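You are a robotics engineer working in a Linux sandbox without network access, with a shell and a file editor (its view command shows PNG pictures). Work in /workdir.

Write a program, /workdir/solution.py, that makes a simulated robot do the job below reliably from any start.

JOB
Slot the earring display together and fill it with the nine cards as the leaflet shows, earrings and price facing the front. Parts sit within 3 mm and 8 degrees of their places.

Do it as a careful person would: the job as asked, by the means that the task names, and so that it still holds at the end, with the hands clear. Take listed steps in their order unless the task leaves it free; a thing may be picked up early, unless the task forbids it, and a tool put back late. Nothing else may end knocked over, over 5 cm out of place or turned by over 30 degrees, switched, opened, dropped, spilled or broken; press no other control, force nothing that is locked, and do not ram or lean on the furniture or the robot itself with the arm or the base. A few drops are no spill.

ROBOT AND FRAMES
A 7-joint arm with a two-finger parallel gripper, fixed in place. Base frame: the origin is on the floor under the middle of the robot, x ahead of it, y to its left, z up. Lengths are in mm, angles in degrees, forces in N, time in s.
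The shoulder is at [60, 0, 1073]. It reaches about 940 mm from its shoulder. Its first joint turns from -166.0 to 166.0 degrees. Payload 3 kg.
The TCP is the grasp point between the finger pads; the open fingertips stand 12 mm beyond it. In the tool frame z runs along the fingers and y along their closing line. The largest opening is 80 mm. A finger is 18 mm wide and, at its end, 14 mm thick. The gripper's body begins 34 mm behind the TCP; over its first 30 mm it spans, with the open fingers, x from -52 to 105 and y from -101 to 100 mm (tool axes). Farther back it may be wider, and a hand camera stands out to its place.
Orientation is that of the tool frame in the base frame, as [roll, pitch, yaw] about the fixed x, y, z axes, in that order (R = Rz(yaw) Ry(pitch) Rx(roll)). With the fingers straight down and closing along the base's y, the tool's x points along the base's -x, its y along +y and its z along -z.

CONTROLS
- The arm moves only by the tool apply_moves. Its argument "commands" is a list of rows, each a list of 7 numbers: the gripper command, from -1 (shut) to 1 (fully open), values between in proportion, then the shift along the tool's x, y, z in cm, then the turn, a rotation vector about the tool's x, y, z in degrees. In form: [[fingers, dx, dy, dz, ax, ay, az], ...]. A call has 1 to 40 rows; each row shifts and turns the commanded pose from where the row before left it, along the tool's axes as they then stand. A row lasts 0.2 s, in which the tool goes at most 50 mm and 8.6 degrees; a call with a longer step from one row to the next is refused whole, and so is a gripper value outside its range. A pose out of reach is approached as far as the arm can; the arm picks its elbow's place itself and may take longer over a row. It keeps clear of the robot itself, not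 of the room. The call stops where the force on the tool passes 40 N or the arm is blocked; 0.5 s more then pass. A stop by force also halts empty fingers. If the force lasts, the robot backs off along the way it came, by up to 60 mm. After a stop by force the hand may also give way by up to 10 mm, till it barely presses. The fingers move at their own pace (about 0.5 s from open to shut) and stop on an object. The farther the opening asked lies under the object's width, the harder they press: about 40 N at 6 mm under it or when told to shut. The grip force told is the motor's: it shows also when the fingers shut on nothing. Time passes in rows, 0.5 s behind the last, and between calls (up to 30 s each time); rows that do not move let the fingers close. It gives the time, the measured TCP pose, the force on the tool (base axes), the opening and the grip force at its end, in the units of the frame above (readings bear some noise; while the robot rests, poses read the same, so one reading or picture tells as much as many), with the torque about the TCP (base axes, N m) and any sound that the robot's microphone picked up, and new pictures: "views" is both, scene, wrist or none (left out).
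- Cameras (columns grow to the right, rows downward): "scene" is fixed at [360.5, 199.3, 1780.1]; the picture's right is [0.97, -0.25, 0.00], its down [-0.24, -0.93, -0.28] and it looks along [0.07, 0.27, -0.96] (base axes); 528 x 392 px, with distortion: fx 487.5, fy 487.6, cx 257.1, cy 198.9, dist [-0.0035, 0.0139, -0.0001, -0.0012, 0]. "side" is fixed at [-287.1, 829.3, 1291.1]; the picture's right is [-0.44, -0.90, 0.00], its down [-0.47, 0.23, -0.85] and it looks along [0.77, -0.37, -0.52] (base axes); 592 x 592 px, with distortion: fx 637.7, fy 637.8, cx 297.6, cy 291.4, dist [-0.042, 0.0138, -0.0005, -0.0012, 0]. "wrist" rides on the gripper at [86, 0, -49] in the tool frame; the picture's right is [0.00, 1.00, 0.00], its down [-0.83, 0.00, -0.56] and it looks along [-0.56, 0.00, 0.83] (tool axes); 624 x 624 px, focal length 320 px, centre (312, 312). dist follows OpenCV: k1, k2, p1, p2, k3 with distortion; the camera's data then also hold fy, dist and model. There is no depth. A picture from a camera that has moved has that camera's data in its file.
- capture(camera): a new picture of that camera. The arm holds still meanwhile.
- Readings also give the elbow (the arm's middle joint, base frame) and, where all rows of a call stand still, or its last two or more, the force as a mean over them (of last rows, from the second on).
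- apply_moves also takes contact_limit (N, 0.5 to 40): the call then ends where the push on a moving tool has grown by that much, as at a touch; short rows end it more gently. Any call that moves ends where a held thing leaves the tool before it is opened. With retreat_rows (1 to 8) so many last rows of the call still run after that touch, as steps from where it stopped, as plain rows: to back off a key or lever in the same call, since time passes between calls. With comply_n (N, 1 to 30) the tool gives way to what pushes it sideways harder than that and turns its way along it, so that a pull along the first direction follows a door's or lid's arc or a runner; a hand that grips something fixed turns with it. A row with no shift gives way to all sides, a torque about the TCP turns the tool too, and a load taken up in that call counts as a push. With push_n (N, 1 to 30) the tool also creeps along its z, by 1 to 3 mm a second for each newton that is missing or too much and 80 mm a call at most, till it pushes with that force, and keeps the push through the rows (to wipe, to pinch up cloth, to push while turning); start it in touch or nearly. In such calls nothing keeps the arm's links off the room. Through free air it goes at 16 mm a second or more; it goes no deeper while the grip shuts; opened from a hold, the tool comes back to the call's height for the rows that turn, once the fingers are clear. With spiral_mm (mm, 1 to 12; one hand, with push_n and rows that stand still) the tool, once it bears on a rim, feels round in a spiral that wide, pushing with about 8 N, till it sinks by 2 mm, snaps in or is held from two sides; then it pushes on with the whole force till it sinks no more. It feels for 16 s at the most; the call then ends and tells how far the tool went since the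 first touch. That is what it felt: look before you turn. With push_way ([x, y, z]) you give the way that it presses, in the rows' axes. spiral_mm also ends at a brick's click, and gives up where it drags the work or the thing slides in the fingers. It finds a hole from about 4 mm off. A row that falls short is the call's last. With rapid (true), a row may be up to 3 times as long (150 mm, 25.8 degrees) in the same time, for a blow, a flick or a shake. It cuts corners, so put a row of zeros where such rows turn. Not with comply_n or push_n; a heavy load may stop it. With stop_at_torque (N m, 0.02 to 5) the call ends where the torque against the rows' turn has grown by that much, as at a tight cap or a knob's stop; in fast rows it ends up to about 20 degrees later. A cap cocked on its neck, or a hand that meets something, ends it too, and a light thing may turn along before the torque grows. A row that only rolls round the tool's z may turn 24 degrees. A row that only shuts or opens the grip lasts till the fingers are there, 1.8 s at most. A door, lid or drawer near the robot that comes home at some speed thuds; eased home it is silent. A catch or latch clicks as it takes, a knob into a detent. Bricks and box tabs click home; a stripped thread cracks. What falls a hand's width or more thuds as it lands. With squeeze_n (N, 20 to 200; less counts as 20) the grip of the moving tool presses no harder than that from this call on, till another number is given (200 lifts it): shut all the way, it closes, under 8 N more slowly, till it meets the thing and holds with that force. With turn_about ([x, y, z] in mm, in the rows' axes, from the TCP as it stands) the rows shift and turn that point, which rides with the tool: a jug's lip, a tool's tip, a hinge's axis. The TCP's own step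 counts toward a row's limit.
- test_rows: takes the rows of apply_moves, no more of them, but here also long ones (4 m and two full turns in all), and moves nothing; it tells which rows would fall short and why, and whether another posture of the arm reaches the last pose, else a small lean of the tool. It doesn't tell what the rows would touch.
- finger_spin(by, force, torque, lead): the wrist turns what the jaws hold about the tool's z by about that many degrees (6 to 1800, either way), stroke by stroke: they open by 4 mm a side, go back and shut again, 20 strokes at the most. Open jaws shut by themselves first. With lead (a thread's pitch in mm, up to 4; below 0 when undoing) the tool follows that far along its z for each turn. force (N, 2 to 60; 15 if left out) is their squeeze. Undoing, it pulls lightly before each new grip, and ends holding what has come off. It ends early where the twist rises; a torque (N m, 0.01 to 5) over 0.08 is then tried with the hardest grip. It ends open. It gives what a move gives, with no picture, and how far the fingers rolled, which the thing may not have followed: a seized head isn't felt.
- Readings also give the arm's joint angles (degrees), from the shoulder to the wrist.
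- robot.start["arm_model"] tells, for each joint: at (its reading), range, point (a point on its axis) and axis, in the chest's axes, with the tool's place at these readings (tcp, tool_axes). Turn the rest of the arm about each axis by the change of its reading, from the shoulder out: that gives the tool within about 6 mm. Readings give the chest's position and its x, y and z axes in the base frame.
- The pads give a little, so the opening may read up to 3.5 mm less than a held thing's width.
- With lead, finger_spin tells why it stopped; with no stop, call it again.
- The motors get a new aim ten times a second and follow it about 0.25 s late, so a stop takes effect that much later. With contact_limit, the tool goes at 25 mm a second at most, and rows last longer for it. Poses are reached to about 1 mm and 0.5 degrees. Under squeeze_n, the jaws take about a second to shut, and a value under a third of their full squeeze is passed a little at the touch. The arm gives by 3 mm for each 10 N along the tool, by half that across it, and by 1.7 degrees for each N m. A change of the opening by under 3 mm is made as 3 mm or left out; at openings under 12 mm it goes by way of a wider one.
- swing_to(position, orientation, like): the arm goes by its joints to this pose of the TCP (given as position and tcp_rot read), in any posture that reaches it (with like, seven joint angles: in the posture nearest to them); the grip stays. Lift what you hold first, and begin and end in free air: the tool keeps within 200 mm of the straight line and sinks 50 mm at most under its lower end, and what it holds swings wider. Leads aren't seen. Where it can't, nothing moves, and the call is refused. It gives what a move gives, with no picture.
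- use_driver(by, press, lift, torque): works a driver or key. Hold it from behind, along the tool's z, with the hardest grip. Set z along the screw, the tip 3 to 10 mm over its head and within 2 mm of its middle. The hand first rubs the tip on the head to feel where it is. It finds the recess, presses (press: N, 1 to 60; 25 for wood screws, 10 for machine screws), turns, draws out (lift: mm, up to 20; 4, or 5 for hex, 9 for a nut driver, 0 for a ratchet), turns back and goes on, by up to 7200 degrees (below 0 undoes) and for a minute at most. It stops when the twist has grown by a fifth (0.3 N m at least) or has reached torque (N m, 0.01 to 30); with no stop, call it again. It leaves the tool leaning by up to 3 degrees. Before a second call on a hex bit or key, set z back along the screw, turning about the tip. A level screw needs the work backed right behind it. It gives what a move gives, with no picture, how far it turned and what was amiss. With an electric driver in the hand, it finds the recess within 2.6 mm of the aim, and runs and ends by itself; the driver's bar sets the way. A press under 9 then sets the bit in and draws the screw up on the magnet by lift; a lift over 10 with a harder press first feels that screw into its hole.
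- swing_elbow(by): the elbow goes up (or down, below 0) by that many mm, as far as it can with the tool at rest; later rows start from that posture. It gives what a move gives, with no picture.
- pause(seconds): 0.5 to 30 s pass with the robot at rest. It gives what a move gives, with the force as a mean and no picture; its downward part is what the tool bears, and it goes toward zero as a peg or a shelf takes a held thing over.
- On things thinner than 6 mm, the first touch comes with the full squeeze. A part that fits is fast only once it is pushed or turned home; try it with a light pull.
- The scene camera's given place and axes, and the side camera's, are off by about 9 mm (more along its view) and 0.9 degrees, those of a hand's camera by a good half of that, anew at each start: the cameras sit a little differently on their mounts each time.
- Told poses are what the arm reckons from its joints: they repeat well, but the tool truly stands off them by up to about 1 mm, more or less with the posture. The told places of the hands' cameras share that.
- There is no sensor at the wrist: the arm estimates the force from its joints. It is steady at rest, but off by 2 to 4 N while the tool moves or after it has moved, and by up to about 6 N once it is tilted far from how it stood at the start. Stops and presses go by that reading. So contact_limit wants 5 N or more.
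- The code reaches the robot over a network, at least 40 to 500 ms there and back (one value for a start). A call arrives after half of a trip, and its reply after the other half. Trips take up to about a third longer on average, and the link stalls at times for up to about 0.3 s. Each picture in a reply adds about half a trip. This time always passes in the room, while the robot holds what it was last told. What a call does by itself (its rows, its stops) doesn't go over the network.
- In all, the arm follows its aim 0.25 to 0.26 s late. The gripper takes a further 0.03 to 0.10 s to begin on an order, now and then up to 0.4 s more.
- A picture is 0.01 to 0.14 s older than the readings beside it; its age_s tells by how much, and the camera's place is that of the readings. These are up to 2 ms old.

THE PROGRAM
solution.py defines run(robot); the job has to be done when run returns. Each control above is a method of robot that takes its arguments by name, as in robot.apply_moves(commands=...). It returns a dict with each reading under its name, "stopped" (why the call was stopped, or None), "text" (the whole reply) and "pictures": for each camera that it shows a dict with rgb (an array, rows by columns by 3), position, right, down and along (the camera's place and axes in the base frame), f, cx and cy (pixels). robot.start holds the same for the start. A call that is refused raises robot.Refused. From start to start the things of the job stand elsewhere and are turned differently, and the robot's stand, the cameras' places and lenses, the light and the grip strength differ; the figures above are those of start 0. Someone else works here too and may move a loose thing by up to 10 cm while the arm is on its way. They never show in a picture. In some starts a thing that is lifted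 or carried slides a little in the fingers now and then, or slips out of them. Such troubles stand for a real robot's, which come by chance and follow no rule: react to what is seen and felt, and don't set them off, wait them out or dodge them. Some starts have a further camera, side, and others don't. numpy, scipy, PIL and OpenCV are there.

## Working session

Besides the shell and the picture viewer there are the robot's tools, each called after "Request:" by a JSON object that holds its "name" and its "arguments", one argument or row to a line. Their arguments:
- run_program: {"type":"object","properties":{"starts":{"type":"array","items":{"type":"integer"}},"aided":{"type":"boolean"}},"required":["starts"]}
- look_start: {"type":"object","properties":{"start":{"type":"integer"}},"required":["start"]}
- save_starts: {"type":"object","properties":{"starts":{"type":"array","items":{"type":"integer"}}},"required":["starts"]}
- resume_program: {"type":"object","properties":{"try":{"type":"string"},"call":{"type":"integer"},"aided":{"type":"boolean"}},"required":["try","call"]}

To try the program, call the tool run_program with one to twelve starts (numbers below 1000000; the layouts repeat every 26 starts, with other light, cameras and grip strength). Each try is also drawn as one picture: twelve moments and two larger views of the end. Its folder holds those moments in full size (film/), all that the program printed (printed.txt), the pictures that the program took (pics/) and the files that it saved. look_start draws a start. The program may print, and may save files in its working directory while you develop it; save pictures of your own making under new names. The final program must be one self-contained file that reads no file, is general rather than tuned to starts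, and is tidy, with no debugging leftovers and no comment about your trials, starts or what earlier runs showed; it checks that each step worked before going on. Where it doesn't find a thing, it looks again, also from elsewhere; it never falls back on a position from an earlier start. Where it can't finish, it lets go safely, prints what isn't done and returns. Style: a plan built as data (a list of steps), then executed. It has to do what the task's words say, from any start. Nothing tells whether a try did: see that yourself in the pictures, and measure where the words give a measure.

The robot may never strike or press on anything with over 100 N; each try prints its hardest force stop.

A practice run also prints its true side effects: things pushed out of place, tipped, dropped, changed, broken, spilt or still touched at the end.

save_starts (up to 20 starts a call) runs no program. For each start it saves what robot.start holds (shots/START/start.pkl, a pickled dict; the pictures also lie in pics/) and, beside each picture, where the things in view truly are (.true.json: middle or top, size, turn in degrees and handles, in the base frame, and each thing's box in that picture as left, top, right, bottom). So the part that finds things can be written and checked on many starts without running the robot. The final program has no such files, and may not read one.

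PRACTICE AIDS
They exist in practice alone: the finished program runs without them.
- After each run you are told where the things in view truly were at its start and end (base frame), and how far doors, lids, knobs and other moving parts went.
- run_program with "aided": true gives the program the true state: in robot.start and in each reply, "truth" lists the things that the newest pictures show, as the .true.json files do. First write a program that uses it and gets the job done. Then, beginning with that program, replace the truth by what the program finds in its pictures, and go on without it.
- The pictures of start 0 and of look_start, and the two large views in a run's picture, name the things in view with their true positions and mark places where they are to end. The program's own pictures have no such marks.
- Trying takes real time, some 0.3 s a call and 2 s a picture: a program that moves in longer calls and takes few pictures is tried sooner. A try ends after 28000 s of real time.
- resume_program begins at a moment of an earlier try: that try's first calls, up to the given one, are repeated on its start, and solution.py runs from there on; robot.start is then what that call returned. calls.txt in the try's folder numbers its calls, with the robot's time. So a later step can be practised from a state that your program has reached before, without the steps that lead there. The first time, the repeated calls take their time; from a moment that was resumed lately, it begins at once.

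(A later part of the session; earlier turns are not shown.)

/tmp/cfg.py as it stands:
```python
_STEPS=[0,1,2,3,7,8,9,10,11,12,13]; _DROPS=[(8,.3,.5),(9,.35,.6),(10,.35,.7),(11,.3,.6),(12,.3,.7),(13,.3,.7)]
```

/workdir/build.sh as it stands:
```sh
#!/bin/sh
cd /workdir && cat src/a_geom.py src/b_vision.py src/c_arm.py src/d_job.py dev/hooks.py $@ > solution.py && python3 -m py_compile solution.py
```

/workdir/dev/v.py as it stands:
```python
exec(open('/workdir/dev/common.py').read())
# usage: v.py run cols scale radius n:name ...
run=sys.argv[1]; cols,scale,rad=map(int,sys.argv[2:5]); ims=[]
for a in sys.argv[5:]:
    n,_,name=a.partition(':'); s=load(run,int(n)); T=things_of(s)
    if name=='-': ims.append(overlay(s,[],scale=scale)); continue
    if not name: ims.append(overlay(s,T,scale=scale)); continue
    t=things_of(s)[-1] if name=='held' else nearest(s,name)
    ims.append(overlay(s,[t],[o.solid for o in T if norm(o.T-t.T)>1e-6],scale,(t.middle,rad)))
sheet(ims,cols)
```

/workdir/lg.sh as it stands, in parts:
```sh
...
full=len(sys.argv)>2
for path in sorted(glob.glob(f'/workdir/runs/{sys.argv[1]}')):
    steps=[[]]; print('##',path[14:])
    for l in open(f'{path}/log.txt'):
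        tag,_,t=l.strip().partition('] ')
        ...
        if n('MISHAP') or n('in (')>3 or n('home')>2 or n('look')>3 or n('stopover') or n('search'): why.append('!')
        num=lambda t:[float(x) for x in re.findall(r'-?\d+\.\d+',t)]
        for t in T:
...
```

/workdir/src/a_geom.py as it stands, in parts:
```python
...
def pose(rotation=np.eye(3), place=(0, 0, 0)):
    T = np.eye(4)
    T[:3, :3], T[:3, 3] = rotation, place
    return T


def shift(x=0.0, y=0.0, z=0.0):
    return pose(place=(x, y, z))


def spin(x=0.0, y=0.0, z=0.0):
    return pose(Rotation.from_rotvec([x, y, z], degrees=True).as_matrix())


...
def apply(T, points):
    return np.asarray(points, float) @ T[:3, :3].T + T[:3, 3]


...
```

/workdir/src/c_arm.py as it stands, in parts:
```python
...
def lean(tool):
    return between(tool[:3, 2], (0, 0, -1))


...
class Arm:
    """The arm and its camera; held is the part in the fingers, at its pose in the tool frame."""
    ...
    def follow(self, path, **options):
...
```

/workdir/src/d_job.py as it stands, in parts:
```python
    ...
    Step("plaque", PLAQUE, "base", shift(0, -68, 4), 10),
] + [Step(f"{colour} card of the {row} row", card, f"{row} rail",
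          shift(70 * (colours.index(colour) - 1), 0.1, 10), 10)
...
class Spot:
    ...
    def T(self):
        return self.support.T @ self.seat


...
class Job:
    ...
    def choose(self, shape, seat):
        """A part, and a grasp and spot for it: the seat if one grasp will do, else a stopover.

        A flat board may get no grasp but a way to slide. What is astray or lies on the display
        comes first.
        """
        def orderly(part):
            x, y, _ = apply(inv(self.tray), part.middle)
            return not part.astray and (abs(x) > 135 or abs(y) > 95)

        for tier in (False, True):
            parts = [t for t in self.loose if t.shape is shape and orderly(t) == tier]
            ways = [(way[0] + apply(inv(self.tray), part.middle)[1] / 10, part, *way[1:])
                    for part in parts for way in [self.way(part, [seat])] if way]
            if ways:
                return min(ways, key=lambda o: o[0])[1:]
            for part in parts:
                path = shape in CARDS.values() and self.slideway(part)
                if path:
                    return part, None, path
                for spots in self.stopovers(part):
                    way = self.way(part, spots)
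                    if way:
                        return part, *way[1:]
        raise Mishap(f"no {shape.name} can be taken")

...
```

```bash
cd /workdir && cat > rc.sh <<'EOF'
#!/usr/bin/env python3
"""rc.sh RUN [step]: compact story of the steps with a mishap."""
import sys,re,glob
for path in sorted(glob.glob(f'/workdir/runs/{sys.argv[1]}')):
    steps=[[]]; print('##',path[14:])
    for l in open(f'{path}/log.txt'):
        tag,_,t=l.strip().partition('] ')
        if t.startswith('=='): steps.append([])
        steps[-1].append((tag[1:].split()[0],t.strip(),tag[1:].split()[1]))
    for st in steps[1:]:
        if not any(t.startswith('MISHAP') for _,t,_ in st) or len(sys.argv)>2 and sys.argv[2] not in st[0][1]: continue
        out=[]; on=False; nin=0
        for s,t,c in st:
            v=[float(x) for x in re.findall(r'-?\d+\.\d+',t)]; r=lambda a:'('+' '.join('%.0f'%x for x in a)+')'; r1=lambda a:'('+' '.join('%.1f'%x for x in a).replace('0.','.').replace('-.0','0').replace('.0','')+')'
            if t.startswith('=='): out.append(t[3:].replace(' card of the','').replace(' row','')+':')
            if t.startswith('MISHAP'):
                on=True; out.append(f'[{s}]!'+re.sub(r'the |\w+ card |out of the fingers','',t[7:])[:34])
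            if t.startswith('reply') and 'left the tool' not in t: out.append(f'[{c} {t[7:].split("tool")[-1][:26]}]')
            if not on: continue
            if t.startswith('search'): out.append('srch%.2f'%v[-1])
            if t.startswith('stray'): out[-1]+='/%.2f'%v[-1]
            if t.startswith('lies'): out.append(f'\n  [{s}]lies{r(v[:3])}n{r1(v[3:6])}top{r1(v[6:9])}q{v[9]}')
            if t.startswith('grasp'): out.append(f'G{r(v[:3])}{r1(v[3:6])}l{v[6]:.0f}')
            if t.startswith('grip'): out.append(f'[{c}]gap{v[0]}')
            if t.startswith('slide'): out.append(f'[{c}]slide{r(v[:2])}>{r(v[3:5])}{v[-1]:.0f}deg')
            if t.startswith('slid '): out.append(f'slid{r(v[:3])}')
            if t.startswith('stopover'): out.append(f'stop{r(v[:3])}')
            if t.startswith('in ('): out.append('in%.0f'%v[-1])
            if t.startswith('home'): out.append('h%.0f'%v[-1])
            if t.startswith('check') and v[2]>0.4: out.append('CHECK%.1f/%.0f/%.2f'%tuple(v))
            if t.startswith('GAVE'): out.append('GAVE UP')
        print(' '.join(out))
EOF
chmod +x rc.sh; ./rc.sh '027_*'
```

```text
## 027_start0
pink front: [s46]!slipped  srch0.00/0.87 
  [s61]lies(156 -54 9)n(.2 0 1)top(.7 -.7 -.1)q0.99 G(0 -0 68)(0  -1)l5 [c201]gap0.7 in5 h0 CHECK0.9/4/1.00
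teal front: [s71]!slipped  srch0.00/0.97 
  [s86]lies(159 -42 13)n(.2 0 1)top(.9 -.4 -.2)q0.93 G(0 -0 68)(0  -1)l5 [c275]gap0.7 in3 h-1 CHECK1.2/4/0.99
black front: [s96]!slipped  srch0.21/0.85 
  [s111]lies(256 -52 12)n(0 0 1)top(0 -1 0)q0.97 G(19 10 60)(0 -1 -.3)l16 [c345]gap0.0 [s114]!fingers missed black card srch0.35/0.91 
  [s129]lies(250 6 15)n(0 .1 1)top(.2 -1 .1)q0.97 G(10 7 51)(0 -1 -.3)l11 [c390]gap1.1 in9 in5 h-1 CHECK0.6/5/0.99
pink middle: [s141]!slipped  srch0.18/0.99 
  [s156]lies(166 38 16)n(0 0 1)top( -1 0)q1.0 G(-19 7 21)(0 -1 .3)l16 [c475]gap0.3 stop(225 -105 68) srch0.13/0.94 
  [s168]lies(158 -54 9)n(-.2  -1)top(-.7 .7 .1)q0.96 [s168]!no can be taken srch0.15/0.94 
  [s183]lies(223 -101 6)n( -.1 1)top(.4 -.9 -.1)q1.0 G(0 -0 68)(0  -1)l1 [s187]!is not where it was srch0.16/0.95 
  [s202]lies(158 -54 9)n(-.2  -1)top(-.7 .7 .1)q0.97 G(0 -0 68)(0  -1)l4 [s206]!is not where it was srch0.26/0.91 
  [s221]lies(223 -101 6)n( -.1 1)top(.4 -.9 -.1)q1.0 G(0 -0 68)(0  -1)l1 [s225]!is not where it was srch0.13/0.99 
  [s240]lies(223 -101 6)n( -.1 1)top(.4 -.9 -.1)q1.0 G(0 -0 68)(0  -1)l3 [s244]!is not where it was srch0.14/0.92 
  [s259]lies(158 -54 9)n(-.2  -1)top(-.7 .7 .1)q0.91 G(0 -0 68)(0  -1)l1 [s263]!is not where it was srch0.18/0.99 
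  [s278]lies(223 -101 6)n( -.1 1)top(.4 -.9 -.1)q1.0 G(0 -0 68)(0  -1)l0 [s282]!is not where it was srch0.17/0.99 
  [s297]lies(223 -101 6)n( -.1 1)top(.4 -.9 -.1)q0.99 G(0 -0 68)(0  -1)l3 [s301]!is not where it was GAVE UP
teal middle: [s304]!slipped  srch0.23/0.67 srch0.15/0.95 
  [s323]lies(159 -42 14)n(.2 0 1)top(.9 -.4 -.2)q0.92 G(-17 10 62)(.3 -1 0)l16 [c834]gap0.0 [s326]!fingers missed teal card srch0.17/0.92 
  [s341]lies(170 -28 15)n(.1 -.2 1)top(.8 -.6 -.2)q0.95 G(11 7 4)(-.4 -.9 0)l22 [c877]gap0.6 stop(315 -81 25) srch0.00/0.72 
  [s354]lies(415 -203 165)n(-.3 .1 -.9)top(-.9 .3 .4)q0.0 srch0.25/0.30 srch0.21/0.18 srch0.00/0.79 
  [s369]lies(167 59 10)n( -.3 -1)top(1 -.2 .1)q0.93 G(11 -7 69)(-.4 .9 0)l7 [c946]gap0.6 stop(315 -81 25) srch0.19/0.96 
  [s381]lies(332 -114 4)n(0 0 1)top(-.1 -1 0)q0.99 G(19 9 56)(0 -1 -.3)l17 [c978]gap0.0 [s384]!fingers missed teal card srch0.18/0.97 
  [s399]lies(330 -100 4)n(0 0 1)top( -1 0)q0.99 [c1011]slide(330 -100)>(330 -117)-1deg [c1015  passed its limit at 40 N ] slid(-14 0 -1) srch0.20/0.92 
  [s406]lies(330 -102 4)n(0 0 1)top( -1 0)q0.98 G(-19 10 63)( -1 -.3)l16 [c1042]gap0.0 [s409]!fingers missed teal card srch0.18/0.98 
  [s424]lies(346 -105 4)n(0 0 1)top(.3 -1 0)q0.97 G(-19 9 56)(0 -1 -.3)l16 [c1085  passed its limit at 63 N ] [c1085]gap0.8 in4 in4 h1 CHECK1.7/4/1.00
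black middle: [s436]!slipped  srch0.33/0.94 
  [s451]lies(201 -1 16)n(0 .2 1)top( -1 .2)q0.94 G(-3 7 61)(0 -.9 -.5)l19 [c1173  passed its limit at 77 N ] [c1173]gap0.6 in7 in4 h-1 CHECK1.1/4/0.97
## 027_start32
pink front: [s46]!slipped  srch0.00/0.47 srch0.00/1.00 
  [s66]lies(-93 -58 4)n(-.1  1)top(1 0 .1)q0.66 G(0 -0 68)(0  -1)l1 [c225]gap0.9 in4 h-0 CHECK1.4/4/1.00
teal front: [s76]!slipped  srch0.20/0.98 
  [s91]lies(213 -50 12)n(0 0 1)top( -1 0)q0.99 G(19 10 60)(0 -1 -.3)l16 [c300]gap0.4 in10 in4 h-0 CHECK1.3/4/0.99
black front: [s103]!slipped  srch0.20/0.91 
  [s118]lies(318 -45 12)n(0  1)top(0 -1 )q0.94 G(19 9 56)(0 -1 -.3)l15 [c379  passed its limit at 40 N ] [c379]gap0.8 in7 in4 h2 CHECK1.0/4/0.47 srch0.31/0.97 
  [s135]lies(70 -29 75)n(0 1 .1)top(.2 -.1 1)q0.98 G(0 -0 68)(0  -1)l13 [c431]gap0.9 in8 in4 h-1 CHECK1.4/4/0.98
pink middle: [s147]!slipped  srch0.20/0.96 
  [s162]lies(206 60 19)n(.2 .1 1)top(-.1 -1 .1)q0.97 G(-19 7 61)(0 -.9 -.5)l24 [c520]gap0.0 [s165]!fingers missed pink card srch0.17/0.70 srch0.29/0.72 
  [s185]lies(183 57 12)n(0 0 1)top(1 -.2 )q0.72 G(-14 10 69)(.3 -1 0)l17 [s189]!fingers met something srch0.26/0.67 srch0.18/0.72 
  [s209]lies(183 61 12)n(0 0 1)top(1 -.3 0)q0.67 G(-14 10 69)(.3 -1 0)l16 [s213]!is not where it was srch0.21/0.23 srch0.25/0.39 srch0.15/0.35 srch0.20/0.97 
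  [s240]lies(217 82 18)n(.1 .2 1)top(-.2 -.9 .2)q0.96 G(-3 9 56)(0 -1 -.3)l3 [c696]gap0.0 [s243]!fingers missed pink card srch0.22/0.28 srch0.23/0.24 srch0.14/0.16 srch0.19/0.26 srch0.18/0.23 srch0.00/0.06 srch0.00/0.44 srch0.00/0.30 [s286]!arm did not get there (out of reac srch0.00/0.65 srch0.15/0.24 srch0.23/0.31 srch0.24/0.18 srch0.21/0.26 srch0.19/0.25 srch0.00/0.18 srch0.00/0.00 [s328]!arm did not get there (out of reac srch0.21/0.43 srch0.17/0.23 srch0.20/0.27 srch0.27/0.26 srch0.22/0.24 srch0.18/0.20 srch0.07/0.02 srch0.00/0.20 srch0.00/0.05 srch0.28/0.62 srch0.20/0.19 srch0.00/0.34 srch0.00/0.49 srch0.00/0.08 [s393]!arm did not get there (out of reac [s404]!arm did not get there (out of reac srch0.17/0.17 srch0.15/0.19 srch0.27/0.97 
  [s427]lies(223 109 12)n(0 .4 .9)top(0 -.9 .4)q0.99 G(-19 6 69)(0 -.6 -.8)l24 [s430]!fingers met something GAVE UP
teal middle: [s433]!slipped  srch0.66/0.23 srch0.49/0.17 srch0.33/0.97 
  [s456]lies(129 9 34)n(.9 .1 .3)top(-.3 0 .9)q0.98 G(19 6 69)(0 -.6 -.8)l21 [c1196]gap0.8 in7 in8 in4 h-0 CHECK0.8/5/0.97
black middle: [s468]!slipped  srch0.14/0.94 
  [s483]lies(169 36 13)n(.1 .4 -.9)top(1 -.1 .1)q0.95 G(-11 -7 69)(.4 .9 0)l4 [s486]!fingers met something G(-22 0 71)(.4 0 -.9)l25 [c1299]gap0.9 in4 h-1 CHECK2.5/5/0.94
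```

```bash
cd /workdir && f(){ grep -E "^c($2) " runs/$1/replies.txt | sed -E 's/joint angles.*chest axes[^|]*//; s/ft_torque[^|]*\|//; s/tcp_rot[^|]*\|//; s/\(the readings.*//; s/stops so far[^|]*\|//' | cut -c1-300; }; f 027_start0 '101[2-6]|108[45]|117[23]|34[45]'; f 027_start32 '37[89]'; grep "found pink" runs/027_start0/log.txt | tail -4; python3 dev/v.py 027_start0 4 2 115 61:pink 111:black 114:black 129:black 344:- 346:- 381:teal 399:teal 2>&1 | tail -1
```

```text
c344 t: 764.3 | position: [586.9, 242.8, 781.0] |  wrist_force: [-0.9, -0.1, 0.6] |  finger_gap: 31.0 | grasp_force: 0.0 | 
c345 t: 770.4 | position: [614.9, 268.9, 847.7] |  wrist_force: [0.2, 0.5, 0.7] |  finger_gap: 0.0 | grasp_force: 30.9 | | stopped in row 4: the held thing left the tool; the commanded pose is now the measured one
c1012 t: 2617.6 | position: [613.2, 189.4, 868.1] |  wrist_force: [0.2, 1.0, 0.6] | mean force: [0.2, 0.95, 0.56] |  finger_gap: 0.0 | grasp_force: 30.5 | 
c1013 t: 2620.5 | position: [614.3, 188.3, 805.5] |  wrist_force: [0.0, 0.8, 0.1] |  finger_gap: 0.0 | grasp_force: 31.0 | 
c1014 t: 2622.8 | position: [613.4, 188.9, 776.8] |  wrist_force: [0.3, 0.1, 1.9] |  finger_gap: 0.0 | grasp_force: 31.2 | | stopped in row 8: the force on the tool changed by as much as was asked; the commanded pose now lies on the row's line, as far along as the tool got
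c1015 t: 2624.4 | position: [611.5, 186.6, 776.7] |  wrist_force: [0.8, 0.3, 1.3] |  finger_gap: 0.0 | grasp_force: 0.0 | |  stopped in row 5: the force on the tool passed its limit at 40 N 
c1016 t: 2625.6 | position: [611.7, 186.6, 806.7] |  wrist_force: [-0.3, 0.1, -0.9] |  finger_gap: 0.0 | grasp_force: 0.1 | | stops so far: 1, the hardest at 40 N
c1084 t: 2810.8 | position: [596.7, 165.6, 771.0] |  wrist_force: [-0.1, 0.5, 0.1] |  finger_gap: 38.0 | grasp_force: 0.0 | | stops so far: 1, the hardest at 40 N
c1085 t: 2816.9 | position: [602.3, 170.1, 827.3] |  wrist_force: [-2.1, -0.6, 3.0] |  finger_gap: 0.8 | grasp_force: 39.9 | |  stopped in row 4: the force on the tool passed its limit at 63 N 
c1172 t: 3003.8 | position: [575.4, 336.7, 786.5] |  wrist_force: [0.0, 2.0, 1.3] |  finger_gap: 30.0 | grasp_force: 0.1 | | stops so far: 2, the hardest at 63 N
c1173 t: 3005.3 | position: [583.7, 345.5, 826.3] |  wrist_force: [-4.8, 1.0, 7.0] |  finger_gap: 0.6 | grasp_force: 39.6 | |  stopped in row 4: the force on the tool passed its limit at 77 N 
c378 t: 849.5 | position: [746.3, 170.7, 781.0] |  wrist_force: [1.4, 1.8, 1.1] |  finger_gap: 38.0 | grasp_force: 0.1 | 
c379 t: 855.8 | position: [760.1, 181.3, 837.7] |  wrist_force: [1.5, 2.2, -1.5] |  finger_gap: 0.8 | grasp_force: 26.6 | |  stopped in row 4: the force on the tool passed its limit at 40 N 
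[s228 c621] found pink card (204.3 -135.7 0.0) 0.80
[s248 c662] found pink card (226.4 -127.4 0.0) 0.76
[s267 c701] found pink card (226.5 -127.8 0.0) 0.73
[s285 c738] found pink card (204.3 -135.7 0.0) 0.76
ValueError: all the input array dimensions except for the concatenation axis must match exactly, but along dimension 0, the array at index 0 has size 1248 and the array at index 2 has size 460
```

```bash
cd /workdir && cat > /tmp/x2.py <<'EOF'

def run(robot):
    arm=Arm(robot); T=arm.T; op=arm.gap; w=op-8; arm.opening=0
    def p(tag): print(tag,'t',arm.reply['t'],round(arm.T[2,3]-T[2,3],1),arm.gap,arm.reply['wrist_force'],arm.reply['grasp_force'],(arm.stopped or '')[:70])
    p('start')
    a=np.radians(_SL); d=(w*np.cos(a)-1.6)/np.sin(a); print('d',d)
    u=T[:3,2]*(1,1,0); u/=norm(u); y=T[:3,1]*np.sign(T[:3,1]@u); z=T[:3,2]
    edge=T[:3,3]+z*(12-d)-y*(w/2+2.5); hinge=edge+u*_L; axis=np.cross((0,0,1),u)
    def at(k,roll,out=0):
        th=k*(_SL-roll); R=spin(*axis*-roll*k); b=np.radians(_SL-k*_SL); g=d*np.tan(b)+1.6/np.cos(b)
        e=hinge+(_L+out*k)*(-u*np.cos(np.radians(th))+np.array([0,0,1])*np.sin(np.radians(th)))
        return pose((R@T)[:3,:3],e-apply(R,z*(12-d)-y*(g/2+2.5*(1-k))))
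    print(lean(T),lean(at(1,_ROLL)),(at(0,0)-T)[:3,3],(at(1,_ROLL)-T)[:3,3])
    path=[T,T@shift(z=0.3)]+[at(k,_ROLL,_OUT) for k in _KS]; path.append(shift(z=20)@path[-1])
    arm.follow(path,**_OPT); p('swing')
    r=robot.capture(camera='wrist'); print([(t['tilt'],apply(inv(arm.T),t['centre']).round()) for t in r['truth'] if 'card' in t['name'] and norm(t['centre']-arm.T[:3,3])<60])
EOF
echo "_SL,_L,_ROLL,_OUT,_KS,_OPT=74,72,0,6,(.33,.66,1),{}" > /tmp/cfg.py; ./build.sh /tmp/x2.py /tmp/cfg.py
```

```text
(no output)
```

Request:
{"name": "resume_program", "arguments": {
  "try": "027_start0",
  "call": 343,
  "aided": true
}}

```text
start 0: the program ran to its end; ended at 771 s after 2 calls; force stops 0; side effects: ed card02 is still touched; picture: runs/028_start0/film.png
truly, at the start (base frame, mm): stepped side middle [289.0, 720.0, 805.0], turned -135.0 degrees; stepped side middle [320.0, 752.0, 805.0], turned -135.0 degrees; slotted rail middle [192.0, 619.0, 769.0], turned -44.0 degrees; pink display card middle [582.0, 343.0, 795.0], turned -45.0 degrees; teal display card middle [636.0, 289.0, 795.0], turned -45.0 degrees; black display card middle [689.0, 236.0, 795.0], turned -45.0 degrees; slotted rail middle [223.0, 651.0, 769.0], turned -46.0 degrees; teal display card middle [671.0, 325.0, 795.0], turned -45.0 degrees; black display card middle [725.0, 271.0, 795.0], turned -45.0 degrees; pink display card middle [618.0, 378.0, 795.0], turned -45.0 degrees; slotted rail middle [255.0, 682.0, 769.0], turned -45.0 degrees; black display card middle [760.0, 307.0, 795.0], turned -45.0 degrees; pink display card middle [653.0, 414.0, 795.0], turned -45.0 degrees; teal display card middle [707.0, 360.0, 795.0], turned -45.0 degrees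; price plaque middle [603.0, 257.0, 776.0], turned -45.0 degrees; ring cone middle [448.0, 322.0, 784.0], turned 126.0 degrees
truly, at the end (base frame, mm): stepped side middle [396.0, 565.0, 809.0], turned -45.0 degrees; stepped side middle [523.0, 437.0, 809.0], turned -45.0 degrees; slotted rail middle [430.0, 471.0, 794.0], turned -45.0 degrees; pink display card middle [521.0, 341.0, 766.0], turned 5.0 degrees; teal display card middle [530.0, 348.0, 771.0], turned 20.0 degrees; black display card middle [607.0, 289.0, 835.0], turned -45.0 degrees; slotted rail middle [458.0, 500.0, 824.0], turned -45.0 degrees; teal display card middle [427.0, 468.0, 830.0], turned -45.0 degrees; black display card middle [723.0, 270.0, 795.0], turned -45.0 degrees; pink display card middle [377.0, 518.0, 830.0], turned -45.0 degrees; slotted rail middle [255.0, 682.0, 769.0], turned -45.0 degrees; black display card middle [759.0, 305.0, 795.0], turned -45.0 degrees; pink display card middle [652.0, 412.0, 795.0], turned -45.0 degrees; teal display card middle [705.0, 358.0, 795.0], turned -45.0 degrees; price plaque middle [400.0, 443.0, 780.0], turned -45.0 degrees; ring cone middle [447.0, 321.0, 784.0], turned 126.0 degrees
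start t 764.3 0.0 31.0 [-0.9, -0.1, 0.6] 0.1 
d 4.9306647750740185
16.400296503321837 16.400296503321837 [ 1.13686838e-13 -2.84217094e-14  0.00000000e+00] [28.33981113 27.50335581 65.48394055]
swing t 770.7 91.6 0.6 [-0.7, 1.9, -0.7] 39.9 
[(17, array([-20.,   2.,  38.]))]
```

```bash
cd /workdir && ls && wc -l src/*.py dev/*.py && cat build.sh && cat src/a_geom.py
```

```text
__pycache__
build.sh
dev
lg.sh
m1.png
m2.png
pics
rc.sh
runs
shots
solution.py
src
src_v1
src_v2
src_v3
src_v4
src_v5
src_v6
start0
tr.py
v1.png
v2.png
   334 src/a_geom.py
   419 src/b_vision.py
   124 src/c_arm.py
   900 src/d_job.py
    38 dev/base0.py
    24 dev/c1.py
    21 dev/c10.py
    14 dev/c2.py
    21 dev/c3.py
    19 dev/c4.py
    24 dev/c5.py
    21 dev/c6.py
     7 dev/c7.py
    15 dev/c8.py
    12 dev/c9.py
     9 dev/chk.py
    20 dev/col.py
    30 dev/col2.py
     9 dev/col3.py
    51 dev/common.py
     8 dev/edit.py
    94 dev/ef.py
    25 dev/explore.py
    31 dev/hooks.py
    66 dev/hunt.py
    10 dev/land.py
    15 dev/leaf.py
    12 dev/leaf2.py
   517 dev/lib.py
    16 dev/m1.py
    16 dev/m2.py
    11 dev/m3.py
    27 dev/m4.py
    23 dev/m5.py
    26 dev/marks.py
    11 dev/miss.py
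    13 dev/mont.py
    20 dev/oj.py
    16 dev/p22.py
    36 dev/plan_all.py
    12 dev/r1.py
     5 dev/r2.py
    16 dev/sl2.py
    16 dev/slides.py
    12 dev/slips.py
    12 dev/t1.py
    23 dev/t10.py
    15 dev/t2.py
    12 dev/t3.py
    13 dev/t4.py
     9 dev/t5.py
     4 dev/t6.py
    10 dev/t7.py
    27 dev/t8.py
    10 dev/t9.py
    24 dev/th.py
    17 dev/tm.py
    10 dev/v.py
    17 dev/x1.py
    28 dev/x_drop.py
    11 dev/x_some.py
    22 dev/x_stats.py
     6 dev/z1.py
  3436 total
#!/bin/sh
cd /workdir && cat src/a_geom.py src/b_vision.py src/c_arm.py src/d_job.py dev/hooks.py $@ > solution.py && python3 -m py_compile solution.py
"""Slots the earring display together and fills it with the nine cards.

Every part is found by fitting its outline to pictures of the hand camera. It is measured again
in the fingers over its place, set in by feel, and checked in a picture before the next step.
Poses are 4 x 4 matrices. The tray's frame has its origin under the middle of the display's
base, x to the display's right, y to its back and z up. Lengths are in mm, angles in degrees.
"""
from dataclasses import dataclass, replace
from functools import lru_cache
from itertools import chain, islice, product

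import cv2
import numpy as np
from numpy.linalg import inv, norm
from scipy.ndimage import gaussian_filter
from scipy.signal import fftconvolve
from scipy.spatial.transform import Rotation


# ---------------------------------------------------------------- poses

def pose(rotation=np.eye(3), place=(0, 0, 0)):
    T = np.eye(4)
    T[:3, :3], T[:3, 3] = rotation, place
    return T


def shift(x=0.0, y=0.0, z=0.0):
    return pose(place=(x, y, z))


def spin(x=0.0, y=0.0, z=0.0):
    return pose(Rotation.from_rotvec([x, y, z], degrees=True).as_matrix())


def twist(six):
    return shift(*six[:3]) @ spin(*six[3:6])


def twists(sixes):
    T = np.repeat(np.eye(4)[None], len(sixes), 0)
    T[:, :3, :3] = Rotation.from_rotvec(sixes[:, 3:], degrees=True).as_matrix()
    T[:, :3, 3] = sixes[:, :3]
    return T


def typical(poses):
    return pose(poses[0, :3, :3], poses[:, :3, 3].mean(0))[None]


def about(point, T):
    return shift(*point) @ T @ inv(shift(*point))


def rotvec(T):
    return Rotation.from_matrix(T[:3, :3]).as_rotvec(degrees=True)


def apply(T, points):
    return np.asarray(points, float) @ T[:3, :3].T + T[:3, 3]


def heading(vector):
    return np.degrees(np.arctan2(vector[1], vector[0]))


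def wrap(angle):
    return (angle + 180) % 360 - 180


def levelled(T):
    return shift(*T[:3, 3]) @ spin(z=heading(T[:3, 1]) - 90)


def between(a, b):
    return np.degrees(np.arccos(np.clip(np.dot(a, b) / norm(a) / norm(b), -1, 1)))


def span(reach, step):
    """Evenly spaced values from -reach to reach, 0 among them."""
    return np.arange(-round(reach / step), round(reach / step) + 1) * step


def grid(*axes):
    return np.stack(np.meshgrid(*axes, indexing="ij"), -1).reshape(-1, len(axes)).astype(float)


def box(x, y, z):
    """Two opposite corners; a single number stands for that much to either side."""
    return np.array([sorted(a) if np.ndim(a) else (-a, a) for a in (x, y, z)], float).T


def clearance(T, boxes, solids):
    """At least how far the boxes at the pose T are from the solids, each a pose with boxes."""
    frames = inv(T) @ np.array([S for S, parts in solids for _ in parts])
    theirs = np.concatenate([parts for _, parts in solids])
    sides = frames[:, :3, :3].transpose(0, 2, 1)
    middles = frames[:, :3, 3] + np.einsum("mi,mij->mj", theirs.mean(1), sides)
    own = np.broadcast_to(np.eye(3), sides.shape)
    slant = np.cross(own[:, :, None], sides[:, None]).reshape(-1, 9, 3)
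    axes = np.concatenate([own, sides, slant], 1)
    length = norm(axes, axis=2, keepdims=True)
    axes = np.where(length > 1e-6, axes / np.maximum(length, 1e-6), (0, 0, 1))
    apart = np.abs(axes @ boxes.mean(1).T - axes @ middles[:, :, None])
    apart -= np.abs(axes) @ (boxes[:, 1] - boxes[:, 0]).T / 2
    apart -= np.abs(axes @ frames[:, :3, :3]) @ (theirs[:, 1] - theirs[:, 0])[:, :, None] / 2
    return apart.max(1).min()


# ---------------------------------------------------------------- the kit

class Shape:
    """A kind of part, with its origin in the middle of its foot, x along it and -y its front.

    edges:   (end, end, normal of one face, normal of the other)
    boxes:   its bulk, for what it hides and what the hand must keep off
    spots:   (point, normal) where its colour shows
    holds:   (x, z) where the middle of the pads may take it, the best first
    width:   between the pads; opening: of the fingers on their way to it
    turns:   about its z, that leave it the same
    holder:  the box of the rack it is delivered in
    foot:    half the length of the edge with which a board stands in its slot
    marks:   (points, normal) of its lettering or slots, which tell its flips apart
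    flips:   turns about its middle that leave its outline the same
    pinch:   (x, z, heading, width) where a stiff board that lies flat is taken by its edges
    rims:    (x, z, outward angle from z toward x) where a finger may reach round its outline
    """

    def __init__(self, name, colour, edges, boxes, spots, holds=(), width=0, opening=0,
                 turns=(0,), holder=None, foot=0, convex=True, marks=None, flips=(), pinch=None,
                 rims=()):
        self.name, self.colour, self.holder, self.convex = name, colour, holder, convex
        self.holds, self.width, self.opening, self.turns = holds, width, opening, turns
        self.edges, self.boxes, self.foot = np.array(edges, float), np.array(boxes), foot
        self.spots, self.marks, self.pinch, self.rims = np.array(spots, float), marks, pinch, rims
        self.corners = np.unique(self.edges[:, :2].reshape(-1, 3), axis=0)
        self.middle = (self.corners.min(0) + self.corners.max(0)) / 2
        self.radius = norm(self.corners - self.middle, axis=1).max()
        self.flips = [about(self.middle, turn) for turn in (np.eye(4), *flips)]

    def samples(self, step):
        """Points along the edges, with their direction and the normals of both faces."""
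        rows = []
        for a, b, n1, n2 in self.edges:
            length = norm(b - a)
            count = max(1, round(length / step))
            rows += [(a + (b - a) * (i + 0.5) / count, (b - a) / length, n1, n2)
                     for i in range(count)]
        return np.array(rows).transpose(1, 0, 2)


def prism(profile, thickness):
    """Edges of a board whose outline runs anticlockwise in x and z."""
    p = np.array(profile, float)
    along = np.roll(p, -1, 0) - p
    out = np.c_[along[:, 1], 0 * along[:, 0], -along[:, 0]] / norm(along, axis=1)[:, None]
    h, edges = thickness / 2, []
    for i, (x, z) in enumerate(p):
        x2, z2 = p[i] + along[i]
        edges += [((x, s * h, z), (x2, s * h, z2), out[i], (0, s, 0)) for s in (-1, 1)]
        edges.append(((x, -h, z), (x, h, z), out[i - 1], out[i]))
    return edges


def board(length, thickness, height):
    x = length / 2
    return prism([(-x, 0), (x, 0), (x, height), (-x, height)], thickness)


def board_rims(length, height):
    x = length / 2
    return [(s * along, z, s * outward) for s in (-1, 1) for along, z, outward in (
        (3, height, 0), (10, height, 0), (x - 7, height, 0), (x, height - 3, 90),
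        (x, height - 10, 90), (x, 12, 90), (x, 4, 90), (x - 7, 0, 180), (5, 0, 180))]


def slot(x, y, z, dx, dy):
    p = [(x + i * dx / 2, y + j * dy / 2, z) for i, j in ((-1, -1), (1, -1), (1, 1), (-1, 1))]
    return [(p[i - 1], p[i], (0, 0, 1), (0, 0, 1)) for i in range(4)]


def hole(radius, facets=12):
    p = [apply(spin(z=360 * k / facets), (radius, 0, 0)) for k in range(facets)]
    return [(p[i - 1], p[i], (0, 0, -1), (0, 0, -1)) for i in range(facets)]


def lathe(profile, facets, axis=(0, 0)):
    """Edges of a round thing whose outline (radius, z) runs from its foot to its top."""
    def at(k, r, z):
        a = 2 * np.pi * k / facets
        return np.array([r * np.cos(a), r * np.sin(a), z])

    steps = np.diff(profile, axis=0)
    out = [(0, -1)] + [np.array([dz, -dr]) / np.hypot(dr, dz) for dr, dz in steps] + [(0, 1)]
    edges = []
    for k, (i, p) in product(range(facets), enumerate(profile)):
        edges.append((at(k, *p), at(k + 1, *p), at(k + 0.5, *out[i]), at(k + 0.5, *out[i + 1])))
        if i:
            edges.append((at(k, *profile[i - 1]), at(k, *p),
                          at(k - 0.5, *out[i]), at(k + 0.5, *out[i])))
    return [(a + (*axis, 0), b + (*axis, 0), n1, n2) for a, b, n1, n2 in edges]


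def face_spots(points, thickness):
    return [((x, s * thickness / 2, z), (0, s, 0)) for x, z in points for s in (-1, 1)]


def top_spots(points, z):
    return [((x, y, z), (0, 0, 1)) for x, y in points]


HALF_TURNS = [spin(x=180), spin(y=180), spin(z=180)]
BASE = Shape(
    "base", "wood",
    board(250, 170, 14) + slot(-90, 15, 13, 6.9, 91.4) + slot(90, 15, 13, 6.9, 91.4)
    + slot(0, -68, 13, 111.4, 4.9)
    + [e for x in (-102, 102) for e in lathe([(3, 14), (3, 23.5)], 12, (x, -66))],
    [box(125, 85, (0, 14))],
    top_spots(product((-115, -40, 40, 115), (-50, 75)), 14))
SIDE = Shape(
    "side", "brown",
    prism([(-45, 0), (45, 0), (45, 10), (60, 10)]
          + [(x + dx, z + dz) for x, z in ((38, 92), (-2, 62), (-42, 32))
             for dx, dz in ((22, 0), (12.7, 0), (11.3, -6), (-11.3, -6), (-12.7, 0), (-18, 0))]
          + [(-60, 10), (-45, 10)], 6),
    [box(45, 3, (0, 26)), box(60, 3, (10, 26)), box((-20, 60), 3, (10, 56)),
     box((20, 60), 3, (10, 86))]
    + [box(x, 3, (z - 8, z)) for x, z in (((-60, -53.5), 32), ((-30.5, -20), 32),
                                          ((-20, -13.5), 62), ((9.5, 20), 62),
                                          ((20, 26.5), 92), ((49.5, 60), 92))],
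    face_spots([(-52, 19), (-30, 19), (-12, 49), (10, 49), (0, 25), (28, 79), (52, 79), (52, 50),
                (52, 22)], 6) + top_spots([(38, 0)], 86)
    + [((60, 0, z), (1, 0, 0)) for z in (25, 50, 75)],
    [(30, 68), (44, 78)], 6, 21, holder=box(62, 10, (0, 10)), foot=45, convex=False,
    pinch=(40, 76, 0, 40),
    rims=[(38, 86, 0), (60, 75, 90), (60, 45, 90), (20, 78, -90), (0, 56, 0),
          (-42, 26, 0), (-60, 20, -90), (-30, 0, 180), (0, 0, 180), (30, 0, 180)])
RAIL = Shape(
    "rail", "wood",
    board(230, 22, 20) + [e for x in (-70, 0, 70) for e in slot(x, 0, 19, 52.8, 2.0)],
    [box(115, 11, (0, 20))],
    top_spots(product((-108, -70, -35, 35, 70, 108), (-6, 6)), 20)
    + face_spots([(x, 11) for x in (-105, -35, 35, 105)], 22),
    [(0, 10), (-35, 10), (35, 10)], 22, 31, turns=(0, 180),
    marks=(grid((-80, -60, -10, 10, 60, 80), span(3, 0.75), [20]), (0, 0, 1)),
    flips=[spin(x=a) for a in (90, 180, 270)])
CONE = Shape(
    "cone", "brown", lathe([(12.5, 0), (12.5, 13), (3.5, 48), (1.2, 50)], 24) + hole(3.6),
    [box(10.5, 10.5, (0, 18)), box(7.5, 7.5, (18, 34)), box(4, 4, (34, 50))],
    [((r * c, r * s, z), (c, s, 0.1)) for r, z in ((8, 7), (7, 20), (3, 36))
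     for c, s in ((1, 0), (0, 1), (-1, 0), (0, -1))],
    [(0, 12), (0, 16)], 25, 40, turns=range(0, 360, 15))
PLAQUE = Shape(
    "plaque", "purple", board(109.6, 3.6, 33.8), [box(55, 2, (0, 34))],
    [((x, -2, 31), (0, -1, 0)) for x in (-50, -25, 0, 25, 50)]
    + top_spots([(x, 0) for x in (-45, -25, 25, 45)], 34),
    [(0, 34), (-30, 34), (30, 34)], 4, 19, holder=box(60, 8, (0, 10)), foot=55,
    marks=(grid(span(44, 2), [-1.8], (20.5, 22, 24)), (0, -1, 0)), flips=HALF_TURNS,
    pinch=(0, 17, 90, 34), rims=board_rims(109.6, 33.8))
CARDS = {colour: Shape(
    colour + " card", colour, board(52, 1.6, 72),
    [box(26, 0.8, (0, 72)), box(21, (-4.2, -1), (22, 52))],
    face_spots([(-22, 68), (0, 69), (22, 68), (-22, 54), (22, 54), (0, 52), (0, 20)], 1.6)
    + [((26 * s, 0, z), (s, 0, 0)) for z in (20, 40, 60) for s in (-1, 1)],
    [(0, 61.5), (-20, 66), (20, 66)], 1.6, 17, holder=box(38, 8, (0, 12)), foot=26, convex=False,
    marks=(grid(span(16, 1.6), [-0.8], (60, 62, 64)), (0, -1, 0)), flips=HALF_TURNS,
    rims=board_rims(52, 72))
    for colour in ("pink", "teal", "black")}

# Hue, saturation and value ranges. A hue range may pass through 0.
COLOURS = {
    "mat": ((195, 260), (0.08, 0.60), (0.10, 0.85)),
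    "wood": ((27, 75), (0.12, 0.75), (0.28, 1.0)),
    "brown": ((355, 33), (0.42, 1.0), (0.10, 1.0)),
    "pink": ((305, 14), (0.14, 0.62), (0.28, 1.0)),
    "teal": ((135, 200), (0.26, 1.0), (0.15, 1.0)),
    "purple": ((255, 352), (0.20, 1.0), (0.10, 1.0)),
    "black": ((0, 360), (0.0, 0.50), (0.0, 0.33)),
}


def colour_mask(rgb, colour):
    h, s, v = cv2.split(cv2.cvtColor(cv2.GaussianBlur(rgb.astype(np.float32) / 255, (0, 0), 0.8),
                                     cv2.COLOR_RGB2HSV))
    (h0, h1), (s0, s1), (v0, v1) = COLOURS[colour]
    hue = (h >= h0) & (h <= h1) if h0 < h1 else (h >= h0) | (h <= h1)
    return hue & (s >= s0) & (s <= s1) & (v >= v0) & (v <= v1 + 0.01)


def finger_boxes(gap):
    g = gap / 2
    return np.array([box(x, (s * (g + y0), s * (g + y1)), z) for s in (-1, 1)
                     for x, y0, y1, z in ((9.3, 0, 14.3, (-5.5, 12)), (10, 7, 20, (-14, -5.5)),
                                          (10.5, 10, 27, (-34, -14)))])


HAND_BOXES = np.array([
    box(24, 101, (-50, -34)), box(32, 101, (-140, -50)), box((-53, 0), 26, (-90, -45)),
    box((78, 97), 14, (-80, -45)), box((78, 107), 14, (-80, -56)), box((0, 90), 8, (-100, -64)),
    box(50, 55, (-260, -95))])


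@dataclass(eq=False)
class Thing:
    """A part at a pose, with how well that pose fitted the pictures and its guess.

    It stands in its rack, or rests on something flat, or is astray and may lie any way.
    """
    shape: Shape
    T: np.ndarray
    racked: bool = False
    astray: bool = False
    quality: float = 0.0
    surprise: float = 0.0

    @property
    def rack(self):
        return levelled(self.T), self.shape.holder[None]

    @property
    def middle(self):
        return apply(self.T, self.shape.middle)

    @property
    def corners(self):
        return apply(self.T, self.shape.corners)

    @property
    def solid(self):
        return self.T, self.shape.boxes

    @property
    def lowest(self):
        return self.corners[:, 2].min()
```

```bash
cd /workdir && cat src/c_arm.py && cat /tmp/x2.py && cat /tmp/cfg.py
```

```text
# ---------------------------------------------------------------- moving

WRIST_MIDDLE, WRIST_RANGE = -45.0, 160.0
CAMERA = (86, 0, -49)
SHOULDER, ARM_LENGTH, HAND_LENGTH, WRIST_OFFSET = np.array([60, 0, 1073]), 716.0, 207.0, 88.0


class Mishap(Exception):
    """Something went wrong that a new look and a new try may mend."""


class Lost(Mishap):
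    """A part was looked for everywhere."""


def hand(x, y, z, yaw=0.0, pitch=0.0):
    """A pose of the tool, fingers down. At yaw 0 they close along x and the camera looks to +y.

    A positive pitch raises the camera's side of the hand.
    """
    return shift(x, y, z) @ spin(z=yaw + 90) @ spin(y=180) @ spin(y=pitch)


def spare_reach(tool):
    """How much farther the arm could stretch with the tool at this pose."""
    x, y, z = apply(inv(tool), SHOULDER)
    return ARM_LENGTH - np.hypot(z + HAND_LENGTH, np.hypot(x, y) - WRIST_OFFSET)


def lean(tool):
    return between(tool[:3, 2], (0, 0, -1))


def backed_off(tool, by):
    """The tool, drawn that far upward along the faces of its pads."""
    up = tool[2, :3] * (1, 0, 1)
    return tool @ shift(*by * up / norm(up))


class Arm:
    """The arm and its camera; held is the part in the fingers, at its pose in the tool frame."""

    def __init__(self, robot):
        self.robot, self.mount = robot, np.eye(4)
        self.opening = min(robot.start["finger_gap"], 80.0)
        self.held, self.held_gap = None, 0.0
        self.read(robot.start)

    def read(self, reply):
        rotation = Rotation.from_euler("xyz", reply["tcp_rot"], degrees=True).as_matrix()
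        self.T = pose(rotation, reply["position"])
        self.gap, self.joints = reply["finger_gap"], reply["joint angles"]
        self.stopped = reply["stopped"]
        if self.held and self.gap < min(self.held_gap, self.held.shape.width) / 4:
            name, self.held = self.held.shape.name, None
            raise Mishap(f"the {name} slipped out of the fingers")

    def wrist_at(self, tool):
        """How far from its middle the last joint would about be with the tool at this pose."""
        return wrap(self.joints[6] - WRIST_MIDDLE + heading(tool[:3, 3]) - heading(self.T[:3, 3])
                    - heading(tool[:3, 1]) + heading(self.T[:3, 1]))

    def path(self, goals, step=40.0, eased=True, start=None):
        """The poses, a row apart, on straight ways through the goals; the wrist never winds up."""
        path = [self.T if start is None else start]
        for goal in goals:
            start = path[-1]
            yaw = self.wrist_at(start) - self.wrist_at(goal) \
                + wrap(heading(goal[:3, 3]) - heading(start[:3, 3]))
            tilt = rotvec(inv(start) @ spin(z=-yaw) @ goal)
            way = goal[:3, 3] - start[:3, 3]
            size = max(norm(way) / step, (abs(yaw) + norm(tilt)) / 8.0)
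            count = max(1, int(np.ceil(size * (1.3 if eased else 1))))
            for t in np.arange(1, count + 1) / count:
                t -= 0.3 * eased * np.sin(2 * np.pi * t) / (2 * np.pi)
                rotation = (spin(z=yaw * t) @ start @ spin(*tilt * t))[:3, :3]
                path.append(pose(rotation, start[:3, 3] + way * t))
        return path

    def follow(self, path, **options):
        steps = [inv(a) @ b for a, b in zip(path, path[1:])]
        rows = [[self.opening / 40 - 1, *map(float, s[:3, 3] / 10), *map(float, rotvec(s))]
                for s in steps]
        for first in range(0, len(rows), 40):
            self.read(self.robot.apply_moves(commands=rows[first:first + 40], **options))
            if self.stopped:
                return False
        miss = inv(path[-1]) @ self.T
        return norm(miss[:3, 3]) < 6 and norm(rotvec(miss)) < 3

    def move(self, *goals, step=40.0):
        """Goes through the poses in free air; tells whether it got to the last."""
        return self.follow(self.path(goals, step))

    def feel(self, goal, limit=7.0, step=5.0):
        """Goes slowly to the pose; tells whether it got there without a touch."""
        return self.follow(self.path([goal], step, eased=False), contact_limit=limit)

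    def settle(self, goal, tip, within=0.3, tries=5):
        """Nudges the tool until its point tip is over that point's place in the goal."""
        for _ in range(tries):
            miss = apply(goal, tip) - apply(self.T, tip)
            tilt = rotvec(goal @ inv(self.T))
            if norm(miss[:2]) < within and abs(miss[2]) < 1 and np.abs(tilt).max() < 0.45:
                return
            tilt = np.where(np.abs(tilt) > 0.25, tilt, 0)
            self.move(shift(*0.75 * miss) @ about(apply(self.T, tip), spin(*0.75 * tilt)) @ self.T)

    def raise_elbow(self):
        """Over many moves the elbow drifts aside, which would cost the arm its reach."""
        if abs(self.joints[2]) > 30:
            self.read(self.robot.swing_elbow(by=300))

    def grip(self, opening, then=()):
        """Opens or shuts the fingers, and goes on at once through the poses then."""
        self.opening, self.held = opening, None
        self.follow([self.T, self.T, *then])
        self.held_gap = self.gap

    def shot(self):
        picture = self.robot.capture(camera="wrist")["pictures"]["wrist"]
        return Shot(picture, self.T, self.gap, self.mount)

def run(robot):
    arm=Arm(robot); T=arm.T; op=arm.gap; w=op-8; arm.opening=0
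    def p(tag): print(tag,'t',arm.reply['t'],round(arm.T[2,3]-T[2,3],1),arm.gap,arm.reply['wrist_force'],arm.reply['grasp_force'],(arm.stopped or '')[:70])
    p('start')
    a=np.radians(_SL); d=(w*np.cos(a)-1.6)/np.sin(a); print('d',d)
    u=T[:3,2]*(1,1,0); u/=norm(u); y=T[:3,1]*np.sign(T[:3,1]@u); z=T[:3,2]
    edge=T[:3,3]+z*(12-d)-y*(w/2+2.5); hinge=edge+u*_L; axis=np.cross((0,0,1),u)
    def at(k,roll,out=0):
        th=k*(_SL-roll); R=spin(*axis*-roll*k); b=np.radians(_SL-k*_SL); g=d*np.tan(b)+1.6/np.cos(b)
        e=hinge+(_L+out*k)*(-u*np.cos(np.radians(th))+np.array([0,0,1])*np.sin(np.radians(th)))
        return pose((R@T)[:3,:3],e-apply(R,z*(12-d)-y*(g/2+2.5*(1-k))))
    print(lean(T),lean(at(1,_ROLL)),(at(0,0)-T)[:3,3],(at(1,_ROLL)-T)[:3,3])
    path=[T,T@shift(z=0.3)]+[at(k,_ROLL,_OUT) for k in _KS]; path.append(shift(z=20)@path[-1])
    arm.follow(path,**_OPT); p('swing')
    r=robot.capture(camera='wrist'); print([(t['tilt'],apply(inv(arm.T),t['centre']).round()) for t in r['truth'] if 'card' in t['name'] and norm(t['centre']-arm.T[:3,3])<60])
_SL,_L,_ROLL,_OUT,_KS,_OPT=74,72,0,6,(.33,.66,1),{}
```

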